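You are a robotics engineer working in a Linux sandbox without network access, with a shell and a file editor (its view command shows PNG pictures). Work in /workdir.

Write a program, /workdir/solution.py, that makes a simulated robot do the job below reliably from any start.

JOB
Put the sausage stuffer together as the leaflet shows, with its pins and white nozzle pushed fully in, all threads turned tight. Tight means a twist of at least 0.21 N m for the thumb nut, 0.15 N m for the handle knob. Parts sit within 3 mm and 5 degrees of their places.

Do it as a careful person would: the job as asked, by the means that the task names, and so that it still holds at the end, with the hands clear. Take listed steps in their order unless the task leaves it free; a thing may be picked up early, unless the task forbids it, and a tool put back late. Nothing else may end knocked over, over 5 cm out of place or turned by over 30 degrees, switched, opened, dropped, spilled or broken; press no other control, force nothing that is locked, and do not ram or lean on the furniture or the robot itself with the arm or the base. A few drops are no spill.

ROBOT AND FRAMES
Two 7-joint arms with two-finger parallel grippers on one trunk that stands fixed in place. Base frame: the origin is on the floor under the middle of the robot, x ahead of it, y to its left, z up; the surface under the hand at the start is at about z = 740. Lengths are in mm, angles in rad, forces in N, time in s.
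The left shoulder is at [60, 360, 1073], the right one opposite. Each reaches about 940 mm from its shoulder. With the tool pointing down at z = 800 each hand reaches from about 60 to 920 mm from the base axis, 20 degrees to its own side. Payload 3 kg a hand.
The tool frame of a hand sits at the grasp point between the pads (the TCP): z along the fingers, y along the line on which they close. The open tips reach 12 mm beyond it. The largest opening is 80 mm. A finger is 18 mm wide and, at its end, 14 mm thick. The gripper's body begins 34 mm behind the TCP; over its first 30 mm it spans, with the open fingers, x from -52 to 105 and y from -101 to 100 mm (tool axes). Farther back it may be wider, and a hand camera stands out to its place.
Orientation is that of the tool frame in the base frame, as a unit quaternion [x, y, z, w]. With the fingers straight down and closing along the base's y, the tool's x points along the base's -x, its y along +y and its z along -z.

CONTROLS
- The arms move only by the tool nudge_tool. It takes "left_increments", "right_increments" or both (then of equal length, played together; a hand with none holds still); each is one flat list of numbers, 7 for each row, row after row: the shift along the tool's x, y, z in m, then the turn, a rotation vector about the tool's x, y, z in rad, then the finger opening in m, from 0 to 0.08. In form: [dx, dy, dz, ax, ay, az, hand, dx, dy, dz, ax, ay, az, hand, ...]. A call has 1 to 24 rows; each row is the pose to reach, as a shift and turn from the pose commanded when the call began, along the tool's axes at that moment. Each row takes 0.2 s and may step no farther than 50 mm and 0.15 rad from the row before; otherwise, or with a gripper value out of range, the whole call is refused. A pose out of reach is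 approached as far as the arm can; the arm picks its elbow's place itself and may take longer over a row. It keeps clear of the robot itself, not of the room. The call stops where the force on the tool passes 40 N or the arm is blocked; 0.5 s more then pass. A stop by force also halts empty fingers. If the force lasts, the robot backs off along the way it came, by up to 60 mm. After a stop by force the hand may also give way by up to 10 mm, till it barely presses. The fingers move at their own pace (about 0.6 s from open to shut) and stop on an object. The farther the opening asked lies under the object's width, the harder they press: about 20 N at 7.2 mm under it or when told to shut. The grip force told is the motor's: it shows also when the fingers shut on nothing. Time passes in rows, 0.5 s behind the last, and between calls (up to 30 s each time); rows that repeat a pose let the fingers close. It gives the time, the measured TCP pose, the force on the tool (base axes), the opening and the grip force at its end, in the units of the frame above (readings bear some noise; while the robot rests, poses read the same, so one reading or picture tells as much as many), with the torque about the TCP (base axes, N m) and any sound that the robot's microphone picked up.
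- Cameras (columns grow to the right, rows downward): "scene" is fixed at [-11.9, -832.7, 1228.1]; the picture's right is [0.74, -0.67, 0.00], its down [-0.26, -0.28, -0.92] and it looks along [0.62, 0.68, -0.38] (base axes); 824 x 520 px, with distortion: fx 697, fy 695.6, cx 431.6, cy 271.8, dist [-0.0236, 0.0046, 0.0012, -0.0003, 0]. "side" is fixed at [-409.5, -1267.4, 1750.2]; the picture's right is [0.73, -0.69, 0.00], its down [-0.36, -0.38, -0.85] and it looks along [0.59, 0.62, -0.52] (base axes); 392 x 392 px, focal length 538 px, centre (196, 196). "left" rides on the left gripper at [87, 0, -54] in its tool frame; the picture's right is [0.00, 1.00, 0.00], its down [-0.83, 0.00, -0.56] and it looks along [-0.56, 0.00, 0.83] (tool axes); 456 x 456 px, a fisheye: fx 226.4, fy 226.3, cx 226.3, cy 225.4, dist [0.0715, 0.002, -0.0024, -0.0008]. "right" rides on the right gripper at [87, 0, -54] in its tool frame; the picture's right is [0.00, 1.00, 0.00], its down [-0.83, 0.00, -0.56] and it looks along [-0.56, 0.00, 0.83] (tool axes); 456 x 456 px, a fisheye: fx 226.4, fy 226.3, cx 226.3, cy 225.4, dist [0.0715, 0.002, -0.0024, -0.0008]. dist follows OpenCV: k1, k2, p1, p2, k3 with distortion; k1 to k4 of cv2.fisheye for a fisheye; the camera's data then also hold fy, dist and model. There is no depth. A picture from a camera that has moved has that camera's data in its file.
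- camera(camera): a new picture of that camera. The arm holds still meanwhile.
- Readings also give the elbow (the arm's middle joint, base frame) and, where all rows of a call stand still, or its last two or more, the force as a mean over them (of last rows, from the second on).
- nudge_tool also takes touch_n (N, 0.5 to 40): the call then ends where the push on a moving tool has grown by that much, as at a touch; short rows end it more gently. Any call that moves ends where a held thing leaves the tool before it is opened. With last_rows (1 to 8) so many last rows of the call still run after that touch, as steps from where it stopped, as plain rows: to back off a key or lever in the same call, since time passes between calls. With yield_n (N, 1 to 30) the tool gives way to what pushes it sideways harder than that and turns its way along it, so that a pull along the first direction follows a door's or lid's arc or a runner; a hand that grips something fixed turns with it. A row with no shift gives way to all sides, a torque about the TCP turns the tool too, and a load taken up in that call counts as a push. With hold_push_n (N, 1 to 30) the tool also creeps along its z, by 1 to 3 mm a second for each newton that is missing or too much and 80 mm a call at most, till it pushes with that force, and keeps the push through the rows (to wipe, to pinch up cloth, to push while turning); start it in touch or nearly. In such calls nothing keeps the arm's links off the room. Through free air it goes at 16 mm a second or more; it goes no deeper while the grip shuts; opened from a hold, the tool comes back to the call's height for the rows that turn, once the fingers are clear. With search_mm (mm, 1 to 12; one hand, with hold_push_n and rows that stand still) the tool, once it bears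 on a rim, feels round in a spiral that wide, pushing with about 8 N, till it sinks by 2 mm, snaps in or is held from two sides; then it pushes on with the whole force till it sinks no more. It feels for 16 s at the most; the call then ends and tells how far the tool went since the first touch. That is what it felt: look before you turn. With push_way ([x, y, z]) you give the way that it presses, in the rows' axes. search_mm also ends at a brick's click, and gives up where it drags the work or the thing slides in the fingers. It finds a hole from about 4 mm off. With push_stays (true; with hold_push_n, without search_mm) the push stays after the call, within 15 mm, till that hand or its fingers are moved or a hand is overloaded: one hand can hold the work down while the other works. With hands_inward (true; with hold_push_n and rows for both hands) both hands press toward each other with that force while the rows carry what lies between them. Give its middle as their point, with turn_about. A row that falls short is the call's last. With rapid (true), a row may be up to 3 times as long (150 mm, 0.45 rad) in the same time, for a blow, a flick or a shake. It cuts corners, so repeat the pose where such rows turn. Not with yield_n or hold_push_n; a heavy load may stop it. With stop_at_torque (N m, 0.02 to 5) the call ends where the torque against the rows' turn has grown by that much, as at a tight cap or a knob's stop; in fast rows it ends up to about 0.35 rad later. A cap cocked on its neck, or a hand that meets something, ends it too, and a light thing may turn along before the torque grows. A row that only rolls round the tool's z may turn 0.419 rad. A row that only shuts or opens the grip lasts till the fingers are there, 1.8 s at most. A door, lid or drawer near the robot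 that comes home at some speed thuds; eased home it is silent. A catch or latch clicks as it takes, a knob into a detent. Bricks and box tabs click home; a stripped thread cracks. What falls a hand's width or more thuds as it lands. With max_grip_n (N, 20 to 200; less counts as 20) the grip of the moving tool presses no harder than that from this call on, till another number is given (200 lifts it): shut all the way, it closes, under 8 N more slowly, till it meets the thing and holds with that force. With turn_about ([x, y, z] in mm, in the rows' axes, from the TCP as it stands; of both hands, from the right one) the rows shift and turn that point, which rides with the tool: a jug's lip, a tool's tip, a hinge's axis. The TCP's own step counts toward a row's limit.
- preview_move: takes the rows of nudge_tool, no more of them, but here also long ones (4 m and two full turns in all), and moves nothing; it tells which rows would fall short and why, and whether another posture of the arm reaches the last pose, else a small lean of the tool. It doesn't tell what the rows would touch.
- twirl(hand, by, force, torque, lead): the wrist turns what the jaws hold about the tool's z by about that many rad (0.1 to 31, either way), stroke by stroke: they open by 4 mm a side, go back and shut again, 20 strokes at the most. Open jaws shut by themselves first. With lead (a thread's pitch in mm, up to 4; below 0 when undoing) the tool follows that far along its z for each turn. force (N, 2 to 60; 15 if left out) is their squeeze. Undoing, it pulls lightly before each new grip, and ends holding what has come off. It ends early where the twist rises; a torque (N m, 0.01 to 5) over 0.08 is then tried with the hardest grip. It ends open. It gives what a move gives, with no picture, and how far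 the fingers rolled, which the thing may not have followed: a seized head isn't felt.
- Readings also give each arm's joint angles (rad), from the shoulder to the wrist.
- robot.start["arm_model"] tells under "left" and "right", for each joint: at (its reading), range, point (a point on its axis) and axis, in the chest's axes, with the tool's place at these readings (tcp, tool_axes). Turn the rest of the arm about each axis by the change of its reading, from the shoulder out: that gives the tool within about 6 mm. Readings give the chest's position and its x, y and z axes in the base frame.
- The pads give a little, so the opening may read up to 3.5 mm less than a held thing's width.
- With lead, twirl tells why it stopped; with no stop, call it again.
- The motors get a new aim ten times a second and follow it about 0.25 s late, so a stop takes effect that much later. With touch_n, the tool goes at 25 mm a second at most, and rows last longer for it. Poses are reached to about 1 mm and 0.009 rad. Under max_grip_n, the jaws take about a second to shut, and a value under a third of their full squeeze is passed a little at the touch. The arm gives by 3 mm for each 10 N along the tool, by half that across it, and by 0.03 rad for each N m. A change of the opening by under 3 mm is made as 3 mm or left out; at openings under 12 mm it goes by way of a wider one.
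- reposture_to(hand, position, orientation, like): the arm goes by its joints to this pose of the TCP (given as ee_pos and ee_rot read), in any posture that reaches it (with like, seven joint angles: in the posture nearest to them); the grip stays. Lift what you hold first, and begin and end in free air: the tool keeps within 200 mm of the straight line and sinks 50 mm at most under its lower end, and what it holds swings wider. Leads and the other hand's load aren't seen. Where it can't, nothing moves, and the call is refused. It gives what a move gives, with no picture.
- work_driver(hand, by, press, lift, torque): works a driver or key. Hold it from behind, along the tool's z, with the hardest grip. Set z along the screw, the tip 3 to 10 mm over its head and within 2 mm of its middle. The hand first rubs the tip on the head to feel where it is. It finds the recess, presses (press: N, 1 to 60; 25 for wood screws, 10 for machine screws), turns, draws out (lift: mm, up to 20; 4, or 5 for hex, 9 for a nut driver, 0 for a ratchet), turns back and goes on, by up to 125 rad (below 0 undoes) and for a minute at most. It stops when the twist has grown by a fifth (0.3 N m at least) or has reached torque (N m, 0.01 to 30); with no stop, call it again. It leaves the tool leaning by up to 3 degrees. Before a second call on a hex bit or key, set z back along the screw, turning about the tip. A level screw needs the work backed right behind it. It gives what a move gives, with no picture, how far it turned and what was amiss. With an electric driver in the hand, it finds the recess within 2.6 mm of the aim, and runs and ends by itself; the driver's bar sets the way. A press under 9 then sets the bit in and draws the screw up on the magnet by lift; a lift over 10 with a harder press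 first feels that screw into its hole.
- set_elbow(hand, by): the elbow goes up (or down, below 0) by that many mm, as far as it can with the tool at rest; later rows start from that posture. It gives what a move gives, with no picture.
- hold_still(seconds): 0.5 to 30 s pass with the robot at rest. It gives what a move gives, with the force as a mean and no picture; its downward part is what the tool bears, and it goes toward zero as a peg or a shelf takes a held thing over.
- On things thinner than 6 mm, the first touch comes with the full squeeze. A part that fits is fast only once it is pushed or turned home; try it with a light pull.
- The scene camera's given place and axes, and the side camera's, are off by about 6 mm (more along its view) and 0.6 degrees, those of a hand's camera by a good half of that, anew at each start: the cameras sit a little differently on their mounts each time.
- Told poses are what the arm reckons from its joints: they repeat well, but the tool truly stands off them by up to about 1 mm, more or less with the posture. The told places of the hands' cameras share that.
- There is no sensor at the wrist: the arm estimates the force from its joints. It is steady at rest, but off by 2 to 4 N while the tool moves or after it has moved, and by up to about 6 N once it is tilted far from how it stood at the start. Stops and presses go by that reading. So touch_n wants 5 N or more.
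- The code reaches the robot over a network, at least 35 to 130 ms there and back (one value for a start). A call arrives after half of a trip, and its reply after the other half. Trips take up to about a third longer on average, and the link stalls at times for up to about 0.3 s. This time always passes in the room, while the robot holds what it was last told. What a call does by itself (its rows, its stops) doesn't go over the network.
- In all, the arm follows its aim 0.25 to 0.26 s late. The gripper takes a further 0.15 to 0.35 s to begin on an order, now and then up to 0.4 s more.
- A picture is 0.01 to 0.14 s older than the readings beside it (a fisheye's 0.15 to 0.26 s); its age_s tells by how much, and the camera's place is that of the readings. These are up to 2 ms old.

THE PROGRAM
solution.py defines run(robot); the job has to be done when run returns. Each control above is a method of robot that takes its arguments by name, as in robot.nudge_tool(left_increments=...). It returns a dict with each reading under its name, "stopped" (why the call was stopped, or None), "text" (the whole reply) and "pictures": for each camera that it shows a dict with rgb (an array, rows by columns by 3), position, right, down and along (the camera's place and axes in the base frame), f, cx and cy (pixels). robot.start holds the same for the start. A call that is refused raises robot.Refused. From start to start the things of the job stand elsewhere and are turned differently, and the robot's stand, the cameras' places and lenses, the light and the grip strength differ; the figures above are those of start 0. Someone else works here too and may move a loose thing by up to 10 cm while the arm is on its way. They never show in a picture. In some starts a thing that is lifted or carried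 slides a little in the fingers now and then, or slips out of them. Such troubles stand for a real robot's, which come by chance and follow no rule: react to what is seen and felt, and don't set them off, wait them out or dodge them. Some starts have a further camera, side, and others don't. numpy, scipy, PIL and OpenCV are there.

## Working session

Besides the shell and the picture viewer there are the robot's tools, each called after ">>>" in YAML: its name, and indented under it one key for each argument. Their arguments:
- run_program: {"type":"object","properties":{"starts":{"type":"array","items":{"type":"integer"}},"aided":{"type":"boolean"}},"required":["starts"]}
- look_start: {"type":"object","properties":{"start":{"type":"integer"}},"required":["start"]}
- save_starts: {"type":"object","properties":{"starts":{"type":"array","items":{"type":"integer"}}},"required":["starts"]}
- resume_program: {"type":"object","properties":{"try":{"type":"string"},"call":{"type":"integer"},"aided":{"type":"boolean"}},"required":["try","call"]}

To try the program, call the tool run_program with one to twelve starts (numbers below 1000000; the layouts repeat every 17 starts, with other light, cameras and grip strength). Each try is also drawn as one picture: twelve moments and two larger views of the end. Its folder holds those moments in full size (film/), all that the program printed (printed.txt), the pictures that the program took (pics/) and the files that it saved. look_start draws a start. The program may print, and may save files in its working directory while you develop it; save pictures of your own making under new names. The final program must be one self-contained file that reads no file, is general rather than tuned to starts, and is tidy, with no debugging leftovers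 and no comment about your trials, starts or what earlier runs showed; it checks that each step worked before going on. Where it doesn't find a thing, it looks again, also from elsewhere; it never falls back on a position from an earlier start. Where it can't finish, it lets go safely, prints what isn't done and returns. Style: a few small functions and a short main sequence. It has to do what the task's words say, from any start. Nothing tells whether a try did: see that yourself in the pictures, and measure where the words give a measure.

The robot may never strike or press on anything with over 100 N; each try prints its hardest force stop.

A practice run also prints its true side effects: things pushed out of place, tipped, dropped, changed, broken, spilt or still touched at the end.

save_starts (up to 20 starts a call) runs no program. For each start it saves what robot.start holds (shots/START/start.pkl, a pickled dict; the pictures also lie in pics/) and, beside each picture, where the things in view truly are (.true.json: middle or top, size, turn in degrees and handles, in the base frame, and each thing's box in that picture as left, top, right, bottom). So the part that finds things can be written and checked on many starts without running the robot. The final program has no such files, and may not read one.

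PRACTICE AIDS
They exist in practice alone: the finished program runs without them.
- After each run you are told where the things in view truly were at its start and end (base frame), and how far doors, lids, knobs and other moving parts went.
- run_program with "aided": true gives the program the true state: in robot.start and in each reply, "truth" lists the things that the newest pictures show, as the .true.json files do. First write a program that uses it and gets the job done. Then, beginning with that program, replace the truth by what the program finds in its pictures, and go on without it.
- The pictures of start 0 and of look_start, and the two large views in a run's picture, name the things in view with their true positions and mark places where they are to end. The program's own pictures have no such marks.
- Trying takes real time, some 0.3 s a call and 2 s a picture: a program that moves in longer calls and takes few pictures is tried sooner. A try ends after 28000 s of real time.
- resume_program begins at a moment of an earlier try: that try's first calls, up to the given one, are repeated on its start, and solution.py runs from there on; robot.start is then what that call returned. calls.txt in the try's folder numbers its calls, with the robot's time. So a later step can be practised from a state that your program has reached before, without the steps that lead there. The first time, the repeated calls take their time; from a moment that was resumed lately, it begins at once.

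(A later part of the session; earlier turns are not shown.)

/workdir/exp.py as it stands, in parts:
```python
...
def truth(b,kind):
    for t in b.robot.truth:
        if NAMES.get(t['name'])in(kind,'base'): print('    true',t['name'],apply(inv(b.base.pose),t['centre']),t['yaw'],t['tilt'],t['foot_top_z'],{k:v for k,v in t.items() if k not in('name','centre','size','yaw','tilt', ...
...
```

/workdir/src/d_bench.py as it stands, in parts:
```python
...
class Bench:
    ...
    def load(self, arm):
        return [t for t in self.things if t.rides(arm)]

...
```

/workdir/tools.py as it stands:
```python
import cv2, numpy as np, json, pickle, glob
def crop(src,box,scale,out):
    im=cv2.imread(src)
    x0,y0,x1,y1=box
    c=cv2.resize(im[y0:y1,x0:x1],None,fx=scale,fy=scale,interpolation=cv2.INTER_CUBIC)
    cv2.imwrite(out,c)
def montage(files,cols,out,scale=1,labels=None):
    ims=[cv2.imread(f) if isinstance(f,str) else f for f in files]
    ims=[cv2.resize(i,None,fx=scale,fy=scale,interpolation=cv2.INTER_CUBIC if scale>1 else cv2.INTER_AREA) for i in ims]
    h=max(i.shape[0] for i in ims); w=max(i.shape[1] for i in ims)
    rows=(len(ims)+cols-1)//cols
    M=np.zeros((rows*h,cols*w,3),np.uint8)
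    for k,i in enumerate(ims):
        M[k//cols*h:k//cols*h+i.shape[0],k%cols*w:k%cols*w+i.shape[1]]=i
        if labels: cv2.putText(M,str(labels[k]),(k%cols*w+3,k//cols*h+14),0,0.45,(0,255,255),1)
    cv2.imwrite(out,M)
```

```bash
cd /workdir; cat src/a_shapes.py src/b_arm.py
```

```text
"""Puts the sausage stuffer together in the order of its leaflet. Lengths in mm, angles in degrees."""
import collections
import functools
import itertools

import cv2
import numpy as np
from scipy.spatial.transform import Rotation

TABLE = 740.0
UP = np.array([0.0, 0.0, 1.0])


class Trouble(Exception):
    """A step did not work."""


# ---------------------------------------------------------------- frames and shapes

def pose(at=(0, 0, 0), yaw=0.0, pitch=0.0, roll=0.0):
    T = np.eye(4)
    T[:3, :3] = Rotation.from_euler("ZYX", [yaw, pitch, roll], degrees=True).as_matrix()
    T[:3, 3] = at
    return T


def twist(v):
    """The pose of a shift and a rotation vector in rad."""
    T = np.eye(4)
    T[:3, :3] = cv2.Rodrigues(np.array(v[3:], float))[0]
    T[:3, 3] = v[:3]
    return T


def untwist(T):
    return np.r_[T[:3, 3], Rotation.from_matrix(T[:3, :3]).as_rotvec()]


def shifted(T, by):
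    return twist([*by, 0, 0, 0]) @ T


def apply(T, points):
    return np.asarray(points, float) @ T[:3, :3].T + T[:3, 3]


def unit(v):
    return v / (np.linalg.norm(v, axis=-1, keepdims=True) + 1e-12)


def heading(v):
    return np.degrees(np.arctan2(v[1], v[0]))


def wrap(angle):
    return (angle + 180) % 360 - 180


inv, norm = np.linalg.inv, np.linalg.norm


class Box:
    """A block, its edges rounded by the bevel. One without thickness is just an outline; one that is not seen
    is only an obstacle."""

    def __init__(self, x, y, z, frame=np.eye(4), seen=True, bevel=0.0):
        low, high = np.array([x, y, z], float).T
        self.frame, self.half, self.seen, self.bevel = frame @ pose((low + high) / 2), np.abs(high - low) / 2, seen, bevel

    def edges(self, eye, step):
        points, tangents = [np.zeros((0, 3))], [np.zeros((0, 3))]
        for axis, s, t in itertools.product(np.flatnonzero(self.half), (-1, 1), (-1, 1)):
            n, along, out = int(2 * self.half[axis] / step + 1.4), np.eye(3)[axis], np.roll([0, s, t], axis)
            line = (out + np.outer((2 * np.arange(n) + 1) / n - 1, along)) * (self.half - self.bevel)
            grazing = out if eye is None or not self.bevel else unit(np.cross(along, line[0] - eye))
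            is_rim = abs(np.sign(grazing) @ out) == 2
            if is_rim or self.bevel < 2.5:
                points.append(line + self.bevel * out * (np.abs(grazing) if is_rim else 0.7))
                tangents.append(np.tile(along, (n, 1)))
        return np.vstack(points), np.vstack(tangents)

    def span(self, eye, rays):
        """Where rays from the eye go in and come out."""
        core = self.half - 0.2 - 0.31 * self.bevel
        a, b = (-core - eye) / rays, (core - eye) / rays
        return np.minimum(a, b).max(1), np.maximum(a, b).min(1)

    def excess(self, points):
        return np.abs(points) - self.half


class Round:
    """A cylinder or a cone along z. One without height is just a circle."""

    def __init__(self, radius, z, at=(0, 0), frame=np.eye(4), seen=True):
        self.radii = np.broadcast_to(np.array(radius, float), 2)
        self.frame, self.seen = frame @ pose((*at, (z[0] + z[1]) / 2)), seen
        self.half = np.array([self.radii.max(), self.radii.max(), (z[1] - z[0]) / 2])

    def edges(self, eye, step):
        h, n = self.half[2], max(int(2 * np.pi * self.half[0] / step + 0.4), 12)
        c, s = np.cos(np.arange(n) * 2 * np.pi / n), np.sin(np.arange(n) * 2 * np.pi / n)
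        ends = list(zip(self.radii, (-h, h)))[:2 if h else 1]
        points = [np.stack([r * c, r * s, np.full(n, z)], 1) for r, z in ends]
        tangents = [np.stack([-s, c, 0 * c], 1)] * len(ends)
        eye = np.array([0, 1e4, 0]) if eye is None else eye
        for side in (-1, 1) if h else ():
            radius = self.radii.mean() + np.diff(self.radii)[0] * eye[2] / (2 * h)
            a = np.arctan2(eye[1], eye[0]) + side * np.arccos(np.clip(radius / (np.hypot(*eye[:2]) + 1e-6), -1, 1))
            low, high = (np.array([r * np.cos(a), r * np.sin(a), z]) for r, z in ends)
            n = int(2 * h / step + 1.4)
            points.append(low + np.outer((np.arange(n) + 0.5) / n, high - low))
            tangents.append(np.tile(unit(high - low), (n, 1)))
        return np.vstack(points), np.vstack(tangents)

    def span(self, eye, rays):
        h, r, flat = self.half[2] - 0.2, self.radii.min() - 0.2, (rays[:, :2] ** 2).sum(1)
        a, b, middle = (-h - eye[2]) / rays[:, 2], (h - eye[2]) / rays[:, 2], -rays[:, :2] @ eye[:2] / flat
        square = middle ** 2 - (eye[:2] @ eye[:2] - r * r) / flat
        root = np.sign(square) * np.sqrt(np.abs(square))
        return np.maximum(np.minimum(a, b), middle - root), np.minimum(np.maximum(a, b), middle + root)

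    def excess(self, points):
        radius = np.interp(points[:, 2], [-self.half[2], self.half[2]], self.radii)
        return np.stack([np.hypot(points[:, 0], points[:, 1]) - radius, np.abs(points[:, 2]) - self.half[2]], 1)


class Model:
    """Shapes that are joined rigidly."""

    def __init__(self, *shapes):
        self.shapes = shapes
        self.solids = [(inv(s.frame), s) for s in shapes if s.half.min() > 0]
        self.cloud = np.vstack([apply(s.frame, s.edges(None, 7)[0]) for _, s in self.solids])
        self.middle, self.half = (self.cloud.min(0) + self.cloud.max(0)) / 2, np.ptp(self.cloud, axis=0) / 2
        self.radius = norm(self.cloud - self.middle, axis=1).max()

    def outline(self, eye, step):
        edges = [(s.frame, *s.edges(apply(inv(s.frame), eye), step)) for s in self.shapes if s.seen]
        return np.vstack([apply(T, p) for T, p, _ in edges]), np.vstack([t @ T[:3, :3].T for T, _, t in edges])

    def hides(self, eye, points):
        hidden = np.zeros(len(points), bool)
        for T, shape in self.solids:
            near, far = shape.span(apply(T, eye), (points - eye) @ T[:3, :3].T + 1e-9)
            hidden |= (near < far) & (near < 1) & (far > 0)
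        return hidden

    def distance(self, points):
        excesses = [shape.excess(apply(T, points)) for T, shape in self.solids]
        return np.min([norm(np.maximum(e, 0), axis=1) + np.minimum(e.max(1), 0) for e in excesses], 0)

    def gap(self, other, T, most):
        """How near another model, at pose T in this one's frame, comes; up to most."""
        if norm(apply(T, other.middle) - self.middle) < self.radius + other.radius + most:
            for model, points in ((self, apply(T, other.cloud)), (other, apply(inv(T), self.cloud))):
                points = points[(np.abs(points - model.middle) < model.half + most).all(1)]
                most = min(most, model.distance(points).min()) if len(points) else most
        return most


ALONG_Y = pose(roll=-90)
LEANING = pose((0, -96, 0), roll=-25)


def base_shapes():
    yield from (Box((-125, 125), (-78, 70), (0, 16), bevel=3), Round(48.9, (16, 24.2)), Round(45.85, (24.2, 24.2)),
                Round(3.2, (16, 45), (67.4, 50)))
    for side in (-1, 1):
        x = 88 * side
        yield from (Box((x - 16.8, x + 16.8), (-12.8, 12.8), (16, 56)), Box((x - 10.55, x + 10.55), (-7.55, 7.55), (56, 56)),
                    Box((15.4 * side, 21.2 * side), (-67, -55), (16, 44)))
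        yield from (Round(3.5, (y, y), (x, -40.5), ALONG_Y) for y in (-12.8, 12.8))


def nozzle_model(tip, frame):
    return Model(*(Round(r, z, frame=frame) for r, z in ((9.8, (0, 25)), (15.3, (25, 31)), ((11.2, tip), (31, 115)))))


MODELS = {
    "base": Model(*base_shapes()),
    "holder": Model(Box((-80, 80), (-62.5, 12.5), (0, 6), seen=False), Box((-80, 80), (12.5, 62.5), (0, 30)),
                    *(Box((x, x + 8), (-53, -12), (6, 26), seen=False) for x in (-50, 27))),
    "leaflet": Model(Box((-210, 210), (0, 3), (0, 292), LEANING), Box((-130, 130), (-60, 97), (0, 3), seen=False),
                     Box((-130, 130), (0, 45), (0, 170), seen=False)),
    "yellow nozzle": nozzle_model(5.3, pose()),
    "white nozzle": nozzle_model(8.5, pose(roll=90)),
    "column": Model(Box((-10, 10), (-7, 7), (0, 150)), Round(3.7, (150, 176))),
    "pin": Model(Box((-9, 9), (-30, -4), (-8, 8), bevel=2), Round(2.9, (-4, 29.2), frame=ALONG_Y)),
    "barrel": Model(Round(43, (0, 115)), Round(40.1, (115, 115)), Round(14.5, (-72, -41), (0, -24.5), ALONG_Y),
                    Round(10.8, (-72, -72), (0, -24.5), ALONG_Y)),
    "plunger": Model(Round(38.8, (0, 20)), Round(7, (20, 190)), Round(3.8, (190, 219))),
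    "cover": Model(Round(39, (0, 8), seen=False), Round(46, (8, 12)), Round(15, (12, 28)), Round(7.7, (28, 28))),
    "bar": Model(Box((-106, 106), (-16, 16), (0, 12)), Round(8.1, (12, 12)), *(Round(4.8, (12, 12), (x, 0)) for x in (-88, 88))),
    "handle": Model(Box((-50, 50), (-13, 13), (0, 16), bevel=0.8), Round(5, (16, 16))),
    "nut": Model(Round(9, (0, 8), seen=False), Round(15.7, (8, 21.5))),
    "knob": Model(Round(9, (0, 8), seen=False), Round(13.8, (8, 23.3))),
}


def gripper_shapes(opening):
    yield from (Box((-22, 22), (-101, 101), (-62, -34)), Box((-31, 31), (-103, 103), (-104, -62)))
    for side in (-1, 1):
        y = side * opening / 2
        yield from (Box((-9, 9), (y, y + 14 * side), (-8, 12)), Box((-11, 11), (y + 4 * side, y + 27 * side), (-34, -8)))


@functools.cache
def hand_model(opening):
    """The gripper with its back block, the wrist, the camera and the camera's stalk."""
    return Model(*gripper_shapes(opening), Box((-52, -22), (-17, 17), (-83, -45)), Round(50, (-260, -104)),
                 Box((-35, 35), (-95, 95), (-145, -104)), Box((-13, 13), (-13, 13), (-26, -2), pose((87, 0, -54), pitch=-34)),
                 Box((0, 66), (-6, 6), (-6, 6), pose((26, 0, -96), pitch=-25)))


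class Thing:
    """A part or an obstacle. Its place is given in the frame of what it sits on, or of the room."""

    def __init__(self, kind, place, on=None):
        self.kind, self.model, self.place, self.on = kind, MODELS.get(kind), place, on

    @property
    def pose(self):
        return self.place if self.on is None else self.on.pose @ self.place

    def put(self, T, on=None):
        self.place, self.on = T if on is None else inv(on.pose) @ T, on

    def rides(self, other):
        return self is other or self.on is other or (isinstance(self.on, Thing) and self.on.rides(other))


# ---------------------------------------------------------------- arms

DOWN = pose(pitch=180)


def tool_pose(at, yaw=0.0, tilt=0.0):
    """The fingers point down and by the tilt towards the yaw; the camera rides behind them."""
    return pose(at, yaw, -tilt) @ DOWN


def upright(T):
    """The same pose without its tilt."""
    lean = unit(np.cross(-UP, T[:3, 2])) * np.arccos(np.clip(-T[2, 2], -1, 1))
    return tool_pose(T[:3, 3], heading(-(twist([0, 0, 0, *-lean]) @ T)[:3, 0]))


class Arm:
    def __init__(self, robot, side):
        self.robot, self.side, self.sign = robot, side, 1 if side == "left" else -1
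        self.shoulder = np.add(robot.start["chest position"], robot.start["arm_model"][side]["point"][0])
        self.mount = np.zeros(6)
        self.read(robot.start)
        self.opening = 80.0

    def read(self, reply):
        self.reply = reply
        self.pose = twist([*reply[self.side + "_ee_pos"], *Rotation.from_quat(reply[self.side + "_ee_rot"]).as_rotvec()])
        self.force = np.array(reply[self.side + "_force"])
        self.width = reply[self.side + "_gripper_width"]
        return reply

    def nudge(self, poses, openings=None, **options):
        """One call through these poses. Returns why it stopped, if it did."""
        rows = []
        for T, opening in zip(poses, openings or [self.opening] * len(poses)):
            step = untwist(inv(self.pose) @ T)
            rows += [*step[:3] / 1000, *step[3:], opening / 1000]
            self.opening = opening
        return self.read(self.robot.nudge_tool(**{self.side + "_increments": [float(v) for v in rows]}, **options))["stopped"]

    def joints(self, T):
        """About where the wrist and the elbow are at this pose, and how far the hand is rolled from mid-range."""
        flange = T[:3, 3] - 207 * T[:3, 2]
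        out = unit(np.cross(np.cross(T[:3, 2], flange - self.shoulder), T[:3, 2]))
        wrist = flange - 88 * out
        line = wrist - self.shoulder
        along = (327 ** 2 - 393 ** 2 + line @ line) / (2 * norm(line))
        above = unit(np.cross(np.cross(line, -T[:3, 2]), line)) * np.sqrt(max(327 ** 2 - along ** 2, 0))
        roll = wrap(heading([-out @ T[:3, 0], -out @ T[:3, 1]]) + 45 * self.sign)
        return wrist, self.shoulder + along * unit(line) + above, roll

    def strain(self, T):
        """0 at ease; from 1 on the pose is out of reach."""
        wrist, _, roll = self.joints(T)
        stretch = norm(wrist - self.shoulder)
        return max((stretch - 600) / 108, (400 - stretch) / 110, (abs(roll) - 110) / 40, 0)

    def within_reach(self, T):
        """The pose, drawn towards the shoulder if it is too far off."""
        while norm(self.joints(T)[0] - self.shoulder) > 705 and norm(T[:2, 3] - self.shoulder[:2]) > 300:
            T = shifted(T, 10 * unit((self.shoulder - T[:3, 3]) * [1, 1, 0]))
        return T

    def line(self, start, end, step=40.0):
        """Poses from start to end, the hand rolling the way that its joint allows."""
        ends = []
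        for T in (start, end):
            lean, yaw = untwist(T @ inv(upright(T)))[3:], heading(-upright(T)[:3, 0])
            middle = heading(T[:3, 3] - self.shoulder) - 45 * self.sign + self.joints(T)[2]
            ends.append(np.r_[T[:3, 3], lean, np.radians(middle + wrap(yaw - middle))])
        change = ends[1] - ends[0]
        n = int(np.ceil(max(norm(change[:3]) / step, norm(change[3:]) / 0.125) - 1e-6))
        return [twist(v[:6]) @ twist([0, 0, 0, 0, 0, v[6]]) @ DOWN for v in ends[0] + np.outer(np.arange(1, n + 1) / max(n, 1), change)]

    def follow(self, *waypoints, step=40.0, **options):
        poses = [T for a, b in zip((self.pose, *waypoints), waypoints) for T in self.line(a, b, step)]
        while poses:
            if norm(untwist(inv(self.pose) @ poses[0])[3:]) > 0.148 or norm(poses[0][:3, 3] - self.pose[:3, 3]) > 49:
                poses[:1] = self.line(self.pose, poses[0], step)
            stopped = self.nudge(poses[:20], **options)
            if stopped:
                return stopped
            poses = poses[20:]

    def settle(self, T, within=0.3):
        """Takes out what is left of the error after a move through free air."""
        for _ in range(3):
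            error = untwist(inv(self.pose) @ T)
            if norm(error[:3]) < within and norm(error[3:]) < within / 80:
                break
            self.follow(T)

    def wound_up(self):
        """Whether the upper arm has drifted round, so that the elbow no longer keeps on top."""
        return abs(self.reply[self.side + "_joint angles"][2]) > 0.7

    def unwind(self):
        self.read(self.robot.reposture_to(hand=self.side, position=self.pose[:3, 3].tolist(), like=[0, 0, 0, 2.1, 0, 1, 0],
                                          orientation=Rotation.from_matrix(self.pose[:3, :3]).as_quat().tolist()))

    def jaws(self, opening):
        self.nudge([self.pose] * 3, [opening] * 3)
```

```bash
cd /workdir; cat src/c_vision.py src/d_bench.py src/e_grips.py
```

```text
# ---------------------------------------------------------------- pictures

class View:
    """A picture of a hand's camera, taken at rest."""

    def __init__(self, arm, picture):
        self.arm, self.tool, self.opening, self.lens = arm, arm.pose, arm.width, picture
        self.hand = Model(*gripper_shapes(arm.width))
        self.rgb = picture["rgb"].astype(np.float32)
        axes = np.array([picture[k] for k in ("right", "down", "along")]).T
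        self.told = twist([*picture["position"], *Rotation.from_matrix(axes).as_rotvec()])

    @property
    def frame(self):
        return self.told @ twist(self.arm.mount)

    def project(self, points):
        q = apply(inv(self.frame), points)
        r = np.hypot(q[..., 0], q[..., 1]) + 1e-9
        angle = np.arctan2(r, q[..., 2])
        bent = angle * np.polyval([*self.lens["dist"][::-1], 1], angle ** 2) / r
        return q[..., :2] * bent[..., None] * [self.lens["f"], self.lens["fy"]] + [self.lens["cx"], self.lens["cy"]]

    def sees(self, points, things):
        eye, size = self.frame[:3, 3], self.rgb.shape[0]
        px = self.project(points) - size / 2
        free = (np.abs(px).max(1) < 0.48 * size) & (np.hypot(*px.T) < 0.55 * size)
        rays = unit(points - eye)
        for T, model in [(self.tool, self.hand), *((t.pose, t.model) for t in things)]:
            near = free & (norm(np.cross(rays, apply(T, model.middle) - eye), axis=1) < model.radius + 5)
            if near.any():
                free[near] = ~model.hides(apply(inv(T), eye), apply(inv(T), points[near]))
        return free

    def edges(self, points, tangents, reach):
        """The strongest edge within reach pixels of each point: its place, its normal and its contrast."""
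        px = self.project(points)
        along = unit(self.project(points + 0.1 * tangents) - px)
        normal = along[:, ::-1] * [1, -1]
        s = np.arange(-np.ceil(reach) - 1, np.ceil(reach) + 1.1, 0.5)
        line = px[:, None] + s[:, None] * normal[:, None]
        profile = sum(sample(self.rgb, line + k * along[:, None], cv2.INTER_CUBIC) for k in (-1, 0, 1)) / 3
        contrast = norm(profile[:, 3:-1] - profile[:, 1:-3], axis=2)
        light = np.maximum(profile, 0) ** 2.2
        slope = norm(light[:, 2:] - light[:, :-2], axis=2)
        a, b, c = slope[:, :-2], slope[:, 1:-1], slope[:, 2:]
        contrast *= (b >= a) & (b >= c)
        best = np.argmax(contrast * np.exp(-(s[2:-2] / reach) ** 2), 1)
        a, b, c, contrast = (v[np.arange(len(px)), best] for v in (a, b, c, contrast))
        offset = s[2:-2][best] + 0.25 * np.clip((c - a) / np.maximum(2 * b - a - c, 1e-6), -1, 1)
        return px + offset[:, None] * normal, normal, contrast


def sample(image, pixels, how=cv2.INTER_LINEAR):
    return cv2.remap(image, pixels.astype(np.float32), None, how)


def visible_outline(view, thing, things):
    """The edge points of a thing that the view shows, in the thing's frame, about two pixels apart."""
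    T = thing.pose
    eye = apply(inv(T), view.frame[:3, 3])
    points, tangents = thing.model.outline(eye, max(norm(eye - thing.model.middle) / 110, 1))
    placed = apply(T, points)
    keep = view.sees(placed, things) & (placed[:, 2] > TABLE + 2.5)
    return points[keep], tangents[keep] @ T[:3, :3].T


def fit(views, loose, things, reaches=(4, 3, 2, 1.5, 1.2), mounts=()):
    """Moves things, and camera mounts, till the model's edges lie on the pictures' edges.

    loose gives for each thing how far it may be off: three shifts and three turns, along its own
    axes, or along the tool's if it is held."""
    starts = [(thing, thing.place) for thing in loose]
    spread = np.concatenate([np.r_[s[:3], np.radians(s[3:])] for s in loose.values()] + [[3, 3, 3, 0.006, 0.006, 0.006]] * len(mounts))
    x = np.concatenate([np.zeros(6 * len(loose))] + [arm.mount for arm in mounts])
    free = np.flatnonzero(spread)

    def adopt(values):
        values = values.reshape(-1, 6)
        for (thing, start), v in zip(starts, values):
            thing.place = twist(v) @ start if isinstance(thing.on, Arm) else start @ twist(v)
        for arm, v in zip(mounts, values[len(starts):]):
            arm.mount = v.copy()

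    def misses(values):
        adopt(values)
        return np.concatenate([((view.project(apply(thing.pose, points)) - found) * normal).sum(1)
                               for view, thing, points, found, normal, _ in marks])

    for reach in reaches:
        marks = []
        for view, thing in itertools.product(views, things):
            if any(thing.rides(other) for other in loose):
                points, tangents = visible_outline(view, thing, things)
                if len(points):
                    marks.append((view, thing, points, *view.edges(apply(thing.pose, points), tangents, reach)))
        if not marks:
            return
        strength = np.clip(np.concatenate([m[-1] for m in marks]) / 12, 0, 1) ** 2
        miss = misses(x)
        J = np.stack([(misses(x + 1e-4 * spread * (np.arange(len(x)) == i)) - miss) / 1e-4 for i in free], 1)
        step = np.zeros(len(free))
        for _ in range(8):
            weight = strength / (1 + ((miss + J @ step) / (0.35 * reach)) ** 2) ** 2
            step = -np.linalg.solve(J.T @ (J * weight[:, None]) + np.eye(len(free)), J.T @ (weight * miss) + x[free] / spread[free])
        x[free] += step * spread[free]
        adopt(x)


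def agreement(views, thing, things):
    """The share of the thing's outline that has an edge right under it, and how many points that rests on."""
    hits = [np.zeros(0)]
    for view in views:
        points, tangents = visible_outline(view, thing, things)
        if len(points):
            found, _, contrast = view.edges(apply(thing.pose, points), tangents, 2.5)
            miss = norm(found - view.project(apply(thing.pose, points)), axis=1)
            hits.append(np.clip(contrast / 10, 0, 1) * np.exp(-(miss / 0.9) ** 2))
    hits = np.concatenate(hits)
    return hits.sum() / max(len(hits), 1), len(hits)


# ---------------------------------------------------------------- getting about

class Bench:
    """The arms, and what is known of the things on the table."""

    def __init__(self, robot):
        self.robot, self.things = robot, []
        self.arms = [Arm(robot, side) for side in ("right", "left")]

    def all(self, kind):
        return [t for t in self.things if t.kind == kind]

    @property
    def base(self):
        return self.all("base")[0]

    def load(self, arm):
        return [t for t in self.things if t.rides(arm)]

    def room(self, arm, T, opening, ignore=(), most=30.0):
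        """How far the arm at pose T, with its load, stays from the table and the things on it."""
        load = self.load(arm)
        bodies = [(hand_model(round(arm.width if load else opening)), T)] + [(t.model, T @ inv(arm.pose) @ t.pose) for t in load if t not in ignore]
        wrist, elbow, _ = arm.joints(T)
        forearm = wrist + np.outer(np.linspace(0, 1, 9), elbow - wrist)
        for thing in self.things:
            if thing not in load and thing not in ignore:
                back = inv(thing.pose)
                most = min(most, thing.model.distance(apply(back, forearm)).min() - 75)
                for model, P in bodies:
                    most = thing.model.gap(model, back @ P, most)
        above = min(apply(P, model.cloud)[:, 2].min() for model, P in bodies) - TABLE
        return min(most, 3 * above, forearm[:, 2].min() - 90 - TABLE)

    def route(self, arm, goal):
        """Waypoints to the goal: straight if that is free, else over the things."""
        ends = (arm.pose, goal)
        rooms = [self.room(arm, T, arm.opening) - 2 for T in ends]
        for height in (0, *range(int(min(T[2, 3] for T in ends)) + 40, 1300, 40)):
            way = [shifted(T, UP * max(height - T[2, 3], 0)) for T in ends]
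            across = way[1][:3, 3] - way[0][:3, 3]
            if norm(across) > 250:
                way[1:1] = upright(shifted(way[0], 0.2 * across)), upright(shifted(way[1], -0.2 * across))
            way = [*(arm.within_reach(T) for T in way), goal]
            poses = [T for a, b in zip((arm.pose, *way), way) for T in arm.line(a, b, 25)]
            if all(arm.strain(T) < 1.05 and self.room(arm, T, arm.opening) >= min(
                    22, *(room + 0.15 * norm(T[:2, 3] - end[:2, 3]) for room, end in zip(rooms, ends))) for T in poses):
                return way
        raise Trouble("no free way for the %s arm" % arm.side)

    def travel(self, arm, goal):
        stopped = arm.follow(*self.route(arm, goal), step=25 if self.load(arm) else 40)
        if stopped:
            raise Trouble("the %s arm was stopped: %s" % (arm.side, stopped))

    def park(self, arm):
        goal = tool_pose((590, 440 * arm.sign, 1100))
        if norm(arm.pose[:3, 3] - goal[:3, 3]) > 20:
            self.travel(arm, goal)
        if arm.wound_up():
            arm.unwind()

    def look(self, arm):
        arm.read(self.robot.hold_still(seconds=0.6))
        return View(arm, self.robot.camera(camera=arm.side)["pictures"][arm.side])


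# ---------------------------------------------------------------- how parts are held and where they go

Grip = collections.namedtuple("Grip", "tool width opening cost")
Seat = collections.namedtuple("Seat", "kind place way stroke")
FRONT = np.array([0.0, -1.0, 0.0])
SEATS = [
    Seat("yellow nozzle", pose((67.4, 50, 16)), UP, 29),
    *(Seat("column", pose((x, 0, 16)), UP, 40) for x in (-88, 88)),
    *(Seat("pin", pose((x, -10.2, 40.5)), FRONT, 32) for x in (-88, 88)),
    Seat("barrel", pose((0, 0, 16)), UP, 20),
    Seat("white nozzle", pose((0, -47, 40.5)), FRONT, 25),
    Seat("plunger", pose((0, 0, 20)), UP, 111),
    Seat("cover", pose((0, 0, 123)), UP, 117),
    Seat("bar", pose((0, 0, 166)), UP, 74),
    *(Seat("nut", pose((x, 0, 178)), UP, 14) for x in (-88, 88)),
    Seat("handle", pose((0, 0, 210)), UP, 30),
    Seat("knob", pose((0, 0, 226)), UP, 14),
]


def grips(at, yaws, tilts, width, spare=24):
    """Ways to hold a part, in its own frame; the first tilt is the best."""
    return [Grip(tool_pose(at, yaw, tilt), width, min(width + spare, 80), abs(tilt - tilts[0]) / 8) for yaw in yaws for tilt in tilts]


GRIPS = {
    "yellow nozzle": grips((0, 0, 86), [0], (0, -20, 20), 14.5) + grips((0, 0, 75), [0], (40, -40), 16),
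    "column": grips((0, 0, 145), [0], (0, 15, -15), 14) + grips((0, 0, 145), [90], (0, 15, -15), 20),
    "pin": grips((0, -26, 8.5), [90], (23,), 18),
    "barrel": [g for a in (0, 15, 30) for side in (-1, 1)
               for g in grips(apply(pose(yaw=a * side), (0, -41.5, 101)), [a * side + 90 - 90 * side], (0, 15, -15), 3, 27)],
    "white nozzle": grips((0, -60, 1), [90], (0, 10), 20.5) + grips((0, -46, 3), [90], (22,), 21.5),
    "plunger": grips((0, 0, 188), [0], (0, -20), 14),
    "cover": grips((0, 0, 28), [0], (-50, -46, -54), 30),
    "bar": grips((13, 0, 14.5), [0], (-35, -30), 32) + grips((38, 0, 13.5), [0], (0,), 32),
    "nut": grips((0, 0, 17), [0], (0,), 31),
    "handle": grips((0, 0, 14), [0], (0,), 26),
    "knob": grips((0, 0, 18), [0], (0,), 28),
}
SPINS = {"column": 180, "pin": 360, "barrel": 360, "white nozzle": 360, "bar": 180, "handle": 180}


def spins(kind):
    return [pose(yaw=yaw) for yaw in range(0, 360, SPINS.get(kind, 15))]


def discomfort(bench, arm, poses, opening, ignore):
    """The cost of going through these poses; infinite where the arm would not reach or would touch something."""
    strain = max(arm.strain(T) for T in poses)
    if strain >= 1:
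        return np.inf
    room = min(bench.room(arm, T, opening, ignore, 20) for T in poses)
    return np.inf if room < 3 else 6 * strain ** 2 + 40 / room


def easiest(bench, arm, kind, grip, place, lift, ignore):
    """The best spin of a part at a place for this grip, and its cost."""
    options = [(discomfort(bench, arm, [shifted(place @ S @ grip.tool, k * lift) for k in (0, 0.5, 1)], grip.opening, ignore), place @ S)
               for S in spins(kind)]
    return min(options, key=lambda option: option[0])
```

```bash
cd /workdir; cat exp.py; cat solution.py; cat dev.py; cat layouts.py
```

```text
# dev harness for aided physics experiments
import glob,os,pickle,time
for _f in sorted(glob.glob('/workdir/src/[a-e]_*.py')): exec(compile(open(_f).read(),_f,'exec'))
exec(open('/workdir/layouts.py').read())
np.set_printoptions(precision=2,suppress=True,linewidth=200)
FLAT=(6,6,0,0,0,4); HELD=(2,0.7,2,0.3,2,0.3); SEEN=(4,4,0.7,0.08,0.08,2)
VIEWS=[]
class Counting:
    def __init__(s,r): s.r=r; s.start=r.start; s.n=0; s.Refused=r.Refused; s.verbose=False
    def __getattr__(s,k):
        f=getattr(s.r,k)
        def g(**kw):
            s.n+=1; r=f(**kw); s.last=r
            if r.get('truth'): s.truth=r['truth']
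            if s.verbose: print('   <%d %s %s> %s'%(s.n,k,{a:b for a,b in kw.items() if 'incr' not in a},brief(r)))
            return r
        return g
def brief(r):
    L=[l for l in r['text'].split('\n') if not any(l.startswith(p) for p in('left_','right_','chest','clock','truth'))]
    return ' | '.join(L)[:400]
def save(b,name):
    idx=lambda o: None if o is None else (o.side if isinstance(o,Arm) else b.things.index(o))
    pickle.dump(dict(n=b.robot.n,things=[(t.kind,t.place,idx(t.on)) for t in b.things],arms=[(a.mount,a.opening) for a in b.arms]),open(f'/workdir/st/{name}.pkl' if False else f'{name}.pkl','wb'))
    print('== saved',name,'at call',b.robot.n,'clock',b.robot.last.get('clock'))
def restore(robot,f):
    s=pickle.load(open(f,'rb')); R=Counting(robot); R.n=s['n']
    if 'arm_model' not in R.start: R.start['arm_model']=pickle.load(open('/workdir/shots/0/start.pkl','rb'))['arm_model']
    b=Bench(R); b.things=[Thing(k,p) for k,p,_ in s['things']]
    for t,(_,_,o) in zip(b.things,s['things']): t.on=None if o is None else (b.things[o] if isinstance(o,int) else b.arms[o=='left'])
    for a,(m,o) in zip(b.arms,s['arms']): a.mount,a.opening=m,o
    return b
def look(b,arm,tag,show):
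    v=b.look(arm); v.tag=tag; VIEWS.append(v); return v
def snap(b,v,show,name):
    exec(open('/workdir/dev.py').read().split('def overlay')[1].join(['def overlay','']),globals())
    cv2.imwrite(f'o_{len(VIEWS):03d}_{name.replace(" ","_")}.png',overlay(v,show,b.things,size=640,full=True))
def cam_pose(target,dist,yaw,tilt):
    T=tool_pose((0,0,0),yaw,tilt); return shifted(T,np.array(target)-apply(T,np.array([87,0,-54])+dist*np.array([-.562,0,.827])))
def calibrate(b,arm):
    b.park(b.arms[arm.sign<0]); V=[]; c=b.base.pose[:3,3]+[0,0,20]
    az=heading(c-arm.shoulder)
    for d,yaw,tilt in[(260,0,-25),(230,0,10),(230,50,0),(240,100,0),(260,-50,-10),(260,-95,-10),(200,0,-25),(260,-30,20)]:
        T=cam_pose(c,d,az-arm.sign*yaw,tilt)
        if arm.strain(T)<0.95 and b.room(arm,T,80)>20:
            b.travel(arm,T); V.append(look(b,arm,'cal',[]))
    fit(V,{b.base:FLAT},b.things,(10,7,4,3,2,1.5,1.2,1.2),[arm])
    print(arm.side,len(V),'mount',arm.mount[:3],np.degrees(arm.mount[3:]),agreement(V,b.base,b.things),b.base.pose[:3,3])
def level(t): t.place=pose((*t.place[:2,3],TABLE),heading(t.place[:,0]))
def xyz(T): return np.r_[T[:3,3],np.degrees(untwist(T)[3:])]
def plan(b,seat,short=0):
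    best=(np.inf,)
    for part in b.all(seat.kind):
        if part.on is b.base: continue
        for arm in b.arms:
            for g in GRIPS[seat.kind]:
                c1,P=easiest(b,arm,seat.kind,g,part.pose,UP*50,[part])
                if c1>=best[0]: continue
                w=b.base.pose[:3,:3]@seat.way
                c2,Q=easiest(b,arm,seat.kind,g,shifted(b.base.pose@seat.place,w*short),w*(seat.stroke+10-short),[part])
                if c1+c2+g.cost<best[0]: best=(c1+c2+g.cost,arm,part,g,P,inv(b.base.pose)@shifted(Q,-w*short))
    return best
def pick(b,arm,part,g,P,lift=50):
    part.put(P,part.on); b.park(b.arms[arm.sign<0]); arm.wound_up() and (b.park(arm),posture(arm,'unwound')); arm.opening=g.opening
    b.travel(arm,shifted(P@g.tool,UP*50))
    v=look(b,arm,'pick',[]); root=part.on or part
    fit([v],{root:FLAT},b.things,(8,5,3,2,1.5,1.2))
    if part.kind=='barrel': scan_yaw(b,v,part); fit([v],{part:(1,1,0,0,0,3)},b.things)
    if part.on: fit([v],{part:(1,1,.5,.5,.5,2 if part.kind in SPINS else 0)},b.things,(2,1.5,1.2))
    print(' pick',part.kind,arm.side,'moved',xyz(inv(P)@part.pose),'agree',agreement([v],part,b.things)); snap(b,v,[part],'pick'+part.kind)
    if part.kind not in SPINS: part.put(pose(part.pose[:3,3],heading(P[:,0])),part.on)
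    G=part.pose@g.tool
    s=arm.follow(shifted(G,UP*25)); s=arm.follow(G,touch_n=8); print('  down',s,xyz(inv(G)@arm.pose))
    arm.jaws(0); print('  width',arm.width,arm.reply[arm.side+'_gripper_force'],'F',arm.force,xyz(inv(G)@arm.pose))
    part.put(part.pose,arm); arm.opening=0
    f0=np.array(b.robot.hold_still(seconds=0.5)[arm.side+'_force'])
    s=arm.follow(shifted(G,UP*lift),step=12); r=arm.read(b.robot.hold_still(seconds=0.5)); print('  lifted',s,arm.width,'F',arm.force,'M',r[arm.side+'_moment'])
def tool_at(b,part,seat,local,left):
    return shifted(b.base.pose@local,b.base.pose[:3,:3]@seat.way*left)@inv(part.place)
def left_of(b,part,seat): return (apply(inv(b.base.pose),part.pose[:3,3])-seat.place[:3,3])
def align(b,arm,part,seat,local,n=2):
    b.travel(arm,tool_at(b,part,seat,local,seat.stroke+12))
    for k in range(n):
        v=look(b,arm,'align',[]); p0,b0=part.place,b.base.pose; level(b.base)
        fit([v],{part:(3,.7,2,1,2,5) if part.kind=='barrel' else HELD,b.base:SEEN},b.things,(6,4,3,2,1.5,1.2))
        print('  align inhand',xyz(part.place@inv(p0)),'base',xyz(inv(b0)@b.base.pose),'agree',np.array(agreement([v],part,b.things)),np.array(agreement([v],b.base,b.things)))
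        snap(b,v,[t for t in b.things if t is part or t.rides(b.base)],'align'+part.kind)
        arm.settle(tool_at(b,part,seat,local,seat.stroke+5))
def push(b,arm,part,seat,local,left=-2,touch=7):
    s=arm.follow(tool_at(b,part,seat,local,left),step=10,touch_n=touch); print('  push',s,'left',left_of(b,part,seat),'F',arm.force); return s
def search(b,arm,part,seat,force=10,mm=4):
    w=arm.pose[:3,:3].T@b.base.pose[:3,:3]@-seat.way
    s=arm.nudge([arm.pose]*2,hold_push_n=force,search_mm=mm,push_way=[float(x) for x in w]); print('  search',s,'left',left_of(b,part,seat),'F',arm.force,brief(arm.reply))
def release(b,arm,part,seat,g,back=UP*45):
    part.put(b.base.pose@seat.place,b.base) if back is not None else None
    arm.jaws(g.opening); s=arm.follow(shifted(arm.pose,back),step=20)
    v=look(b,arm,'check',[]); level(b.base); fit([v],{b.base:SEEN},b.things); p0=part.place
    fit([v],{part:(1.5,1.5,3,1,1,2)},b.things); print('  check',s,xyz(inv(p0)@part.place),np.array(agreement([v],part,b.things)))
    snap(b,v,[t for t in b.things if t.rides(b.base)],'check'+part.kind); part.place=p0
    truth(b,part.kind)
def truth(b,kind):
    for t in b.robot.truth:
        if NAMES.get(t['name'])in(kind,'base'): print('    true',t['name'],apply(inv(b.base.pose),t['centre']),t['yaw'],t['tilt'],t['foot_top_z'],{k:v for k,v in t.items() if k not in('name','centre','size','yaw','tilt','foot_top_z','box')})
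def simple(b,k):
    seat=SEATS[k]; c,arm,part,g,P,local=plan(b,seat); print('STEP',k,seat.kind,arm.side,c,GRIPS[seat.kind].index(g) if False else '',g.width)
    pick(b,arm,part,g,P); align(b,arm,part,seat,local)
    insert(b,arm,part,seat,local)
    release(b,arm,part,seat,g); save(b,f's{k}')

def insert(b,arm,part,seat,local,goal=-2,ok=2.5):
    for k in range(3):
        push(b,arm,part,seat,local,goal)
        left=left_of(b,part,seat)@seat.way
        if left<max(goal,0)+ok: return
        v=look(b,arm,'touch',[]); p0=part.place; b0=b.base.pose; truth(b,part.kind)
        w=b.base.pose[:3,:3]@seat.way
        if abs(left-seat.stroke)<3: part.put(shifted(part.pose,w*(seat.stroke-left)),arm); left=seat.stroke
        fit([v],{part:(1.5,0.7,0.1,0.3,1.5,0.3),b.base:(1,1,0.1,.05,.05,.5)},b.things,(3,2,1.5,1.2))
        print('  touch inhand',xyz(part.place@inv(p0)),'base',xyz(inv(b0)@b.base.pose),'left',left_of(b,part,seat))
        snap(b,v,[t for t in b.things if t is part or t.rides(b.base)],'touch'+part.kind)
        arm.follow(shifted(arm.pose,w*3)); arm.settle(tool_at(b,part,seat,local,left+3),0.2)
    raise Trouble('stuck')
def dump():
    pickle.dump([dict(side=v.arm.side,tool=v.tool,opening=v.opening,pic=v.lens,tag=v.tag) for v in VIEWS],open('views.pkl','wb'))
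def move_to(b,part,at,g,arm):
    c,P=easiest(b,arm,part.kind,g,part.pose,UP*50,[part]); c2,Q=easiest(b,arm,part.kind,g,at,UP*50,[part]); print('MOVE',part.kind,c,c2)
    pick(b,arm,part,g,P)
    b.travel(arm,shifted(Q,UP*15)@inv(part.place)); s=arm.follow(shifted(Q,-UP)@inv(part.place),touch_n=7); print('  set',s,part.pose[:3,3])
    arm.jaws(g.opening); part.put(Q); arm.follow(shifted(arm.pose,UP*50))
def why(b,arm,T,opening):
    return arm.side,round(arm.strain(T),2),[(t.kind,round(t.model.gap(hand_model(opening),inv(t.pose)@T,20),1)) for t in b.things if t.model.gap(hand_model(opening),inv(t.pose)@T,20)<20]
def probe(b,arm,w,steps,d=1.5):
    T=arm.pose
    for i in range(steps):
        s=arm.nudge([shifted(T,w*d*(i+1))]*4); r=arm.reply
        print('   probe',round(d*(i+1),1),'went',round((arm.pose[:3,3]-T[:3,3])@w,2),'F',np.array(r.get(arm.side+'_mean force',arm.force)),s,[l for l in r['text'].split('\n') if 'sound' in l or 'click' in l or 'hear' in l])
        if s: break
def pin(b,k):
    seat=SEATS[k]; c,arm,part,g,P,local=plan(b,seat,7); print('STEP',k,seat.kind,arm.side,c)
    pick(b,arm,part,g,P); align(b,arm,part,seat,local)
    insert(b,arm,part,seat,local,goal=5)
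    w=b.base.pose[:3,:3]@seat.way
    part.put(part.pose,b.base); arm.jaws(g.opening); arm.follow(shifted(arm.pose,w*35))
    v=look(b,arm,'half',[]); truth(b,'pin'); snap(b,v,[t for t in b.things if t.rides(b.base)],'half')
    arm.jaws(0)
    T=b.base.pose@tool_pose((seat.place[0,3],-38.8-5-14-12,44.5),90,33)
    arm.follow(T); save(b,f'half{k}')
    s=arm.follow(shifted(T,-w*22),step=5,touch_n=6); print('  tip push',s,apply(inv(b.base.pose),arm.pose[:3,3]),arm.force,brief(arm.reply)); look(b,arm,'',[]); truth(b,'pin')
    probe(b,arm,-w,6,1); v=look(b,arm,'',[]); truth(b,'pin'); snap(b,v,[t for t in b.things if t.rides(b.base)],'pushed')
    arm.follow(shifted(arm.pose,w*25+UP*30)); part.put(seat.place@pose(),None); part.place,part.on=seat.place,b.base
    save(b,f's{k}')
def posture(arm,tag=''):
    w,e,roll=arm.joints(arm.pose); r=arm.reply
    print('   posture',tag,arm.side,arm.pose[:3,3].round(),'elbow',np.array(r[arm.side+'_elbow']).round(),'model',e.round(),'q',np.array(r[arm.side+'_joint angles']),'roll',round(roll))
_travel=Bench.travel
def _t(b,arm,goal):
    _travel(b,arm,goal); e=arm.joints(arm.pose)[1]; r=arm.reply; d=norm(e-r[arm.side+'_elbow'])
    if d>45 or 'reach' in r['text'] or norm(arm.pose[:3,3]-goal[:3,3])>2: posture(arm,'dev %.0f miss %.1f'%(d,norm(arm.pose[:3,3]-goal[:3,3])))
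Bench.travel=_t
def scan_yaw(b,v,part):
    P=part.place; best=max(range(-40,41,4),key=lambda a:(setattr(part,'place',P@pose(yaw=a)),agreement([v],part,b.things)[0])[1]); part.place=P@pose(yaw=best); print('  yaw scan',best)

def refit_base(b,arm):
    arm.opening=80; b.travel(arm,cam_pose(apply(b.base.pose,(0,-15,40)),390,0,5))
    v=look(b,arm,'',[]); level(b.base); fit([v],{b.base:SEEN},b.things,(12,8,5,3,2,1.5,1.2)); level(b.base); print('  base',b.base.pose[:3,3],agreement([v],b.base,b.things))
def nutstate(b,arm,kind='thumb nut'):
    r=b.robot.camera(camera=arm.side)
    print('     ',[(t['centre'],t['yaw'],t['tilt'],t['foot_top_z']) for t in b.robot.truth if t['name']==kind and t['centre'][2]>800])
def roll(arm,angles,openings,lead=0,**o):
    rows=[]
    for a,w in zip(angles,openings): rows+=[0,0,lead*a/360e3,0,0,float(np.radians(a)),w/1000]; arm.opening=w
    return arm.read(arm.robot.nudge_tool(**{arm.side+'_increments':rows},**o))['stopped']
exec(open('/workdir/exp.py').read())
def run(robot):
    R_=Counting(robot); b=Bench(R_); R,L=b.arms; TR={}
    def note():
        for t in R_.truth: TR[(t['name'],tuple(t['centre']))]=t
    try:
        for arm in b.arms: arm.follow(shifted(arm.pose,UP*(1080-arm.pose[2,3])))
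        for arm in b.arms: arm.follow(tool_pose((590,440*arm.sign,1100)))
        for arm,spots in((R,[(520,-500),(520,-190),(760,-190),(740,-480)]),(L,[(520,330),(520,50),(740,60),(760,330)])):
            for x,y in spots:
                arm.follow(tool_pose((x,y,1075),0,-10)); look(b,arm,'survey',[]); note()
            arm.follow(tool_pose((590,440*arm.sign,1100)))
        b.things=things_from(list(TR.values()))
        for t in TR.values():
            if t['name']=='leaflet': print(t)
        for arm in b.arms:
            b.base.place=[t for t in things_from(list(TR.values())) if t.kind=='base'][0].place
            p0=b.base.pose
            calibrate(b,arm); print(xyz(inv(p0)@b.base.pose))
            arm.jaws(0); look(b,arm,'shut',[]); arm.jaws(80)
    finally:
        dump(); pickle.dump(dict(truth=list(TR.values()),start={k:v for k,v in robot.start.items()}),open('truth.pkl','wb'))
import glob,os
for _f in sorted(glob.glob('/workdir/src/[a-e]_*.py')): exec(compile(open(_f).read(),_f,'exec'))
import pickle
from tools import montage
class FakeArm:
    def __init__(s,side): s.side=side; s.mount=np.zeros(6)
def load_views(f):
    D=pickle.load(open(f,'rb')); A={k:FakeArm(k) for k in('left','right')}; V=[]
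    for d in D:
        a=A[d['side']]; a.pose=np.eye(4); a.pose[:3,:3]=d['R']; a.pose[:3,3]=d['p']; a.width=d.get('open',80); V.append(View(a,d['pic']))
    return D,A,V
def overlay(v,show,things=None,size=500,gain=1.3,full=False,pad=10):
    things=show if things is None else things
    px=[v.project(apply(t.pose,visible_outline(v,t,things)[0])) for t in show]
    px=np.vstack(px+[np.zeros((0,2))])
    if full or len(px)==0: lo,hi=np.zeros(2),np.full(2,456.)
    else: lo=px.min(0)-pad; hi=px.max(0)+pad
    s=size/(hi-lo).max()
    M=np.array([[s,0,-lo[0]*s],[0,s,-lo[1]*s]])
    im=cv2.warpAffine(v.rgb,M,tuple(((hi-lo)*s).astype(int)),flags=cv2.INTER_CUBIC)
    im=(255*np.clip(im/255,0,1)**(1/gain)).astype(np.uint8)[...,::-1].copy()
    for q in (px-lo)*s: cv2.circle(im,(int(q[0]*4),int(q[1]*4)),3,(255,255,0),-1,cv2.LINE_AA,2)
    return im[::-1,::-1].copy()
import json,glob
NAMES={'stuffer base':'base','column':'column','lock pin':'pin','stuffer barrel':'barrel','wide nozzle':'white nozzle','narrow nozzle':'yellow nozzle','plunger':'plunger','barrel cover':'cover','cross bar':'bar','plunger handle':'handle','thumb nut':'nut','handle knob':'knob','parts holder':'holder'}
def truth_list(k):
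    out=[]
    for f in sorted(glob.glob(f'/workdir/shots/{k%17}/pics/*.true.json')):
        for t in json.load(open(f))['things']:
            if not any(o['name']==t['name'] and o['centre']==t['centre'] for o in out): out.append(t)
    return out
def things_from(truth):
    T=[]
    for t in truth:
        kind=NAMES.get(t['name'],'leaflet' if 'leaf' in t['name'] or 'instr' in t['name'] else None)
        if kind is None: print('unknown',t); continue
        P=pose((*t['centre'][:2],t['foot_top_z'][0]),t['yaw'])
        if kind=='base': P=P@pose((0,4,0))
        if kind=='barrel': P=P@pose((0,14.5,0))
        if kind=='pin': P=P@pose((0,0,8))
        if kind in('column','white nozzle','yellow nozzle'): continue
        T.append(Thing(kind,P))
        if kind=='holder':
            h=T[-1]
            T+=[Thing('column',pose((-50,37.5,6)),h),Thing('column',pose((5,37.5,6)),h),Thing('yellow nozzle',pose((58,37.5,30)),h),Thing('white nozzle',pose((-59,-32.5,29.5),90),h)]
    return T
```

```bash
cd /workdir; cat tools.py
cat > t1.py <<'E'
import pickle,cv2,numpy as np,sys
for k in map(int,sys.argv[1:]):
    D=pickle.load(open(f'runs/037_start{k}/views.pkl','rb'))
    ims=[d['pic']['rgb'][::-1,::-1,::-1] for d in D if d['tag']=='survey']
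    cv2.imwrite(f'v/s{k}.png',np.vstack([np.hstack(ims[:4]),np.hstack(ims[4:8])]))
E
python t1.py 17 19 21 23
```

```text
import cv2, numpy as np, json, pickle, glob
def crop(src,box,scale,out):
    im=cv2.imread(src)
    x0,y0,x1,y1=box
    c=cv2.resize(im[y0:y1,x0:x1],None,fx=scale,fy=scale,interpolation=cv2.INTER_CUBIC)
    cv2.imwrite(out,c)
def montage(files,cols,out,scale=1,labels=None):
    ims=[cv2.imread(f) if isinstance(f,str) else f for f in files]
    ims=[cv2.resize(i,None,fx=scale,fy=scale,interpolation=cv2.INTER_CUBIC if scale>1 else cv2.INTER_AREA) for i in ims]
    h=max(i.shape[0] for i in ims); w=max(i.shape[1] for i in ims)
    rows=(len(ims)+cols-1)//cols
    M=np.zeros((rows*h,cols*w,3),np.uint8)
    for k,i in enumerate(ims):
        M[k//cols*h:k//cols*h+i.shape[0],k%cols*w:k%cols*w+i.shape[1]]=i
        if labels: cv2.putText(M,str(labels[k]),(k%cols*w+3,k//cols*h+14),0,0.45,(0,255,255),1)
    cv2.imwrite(out,M)
```

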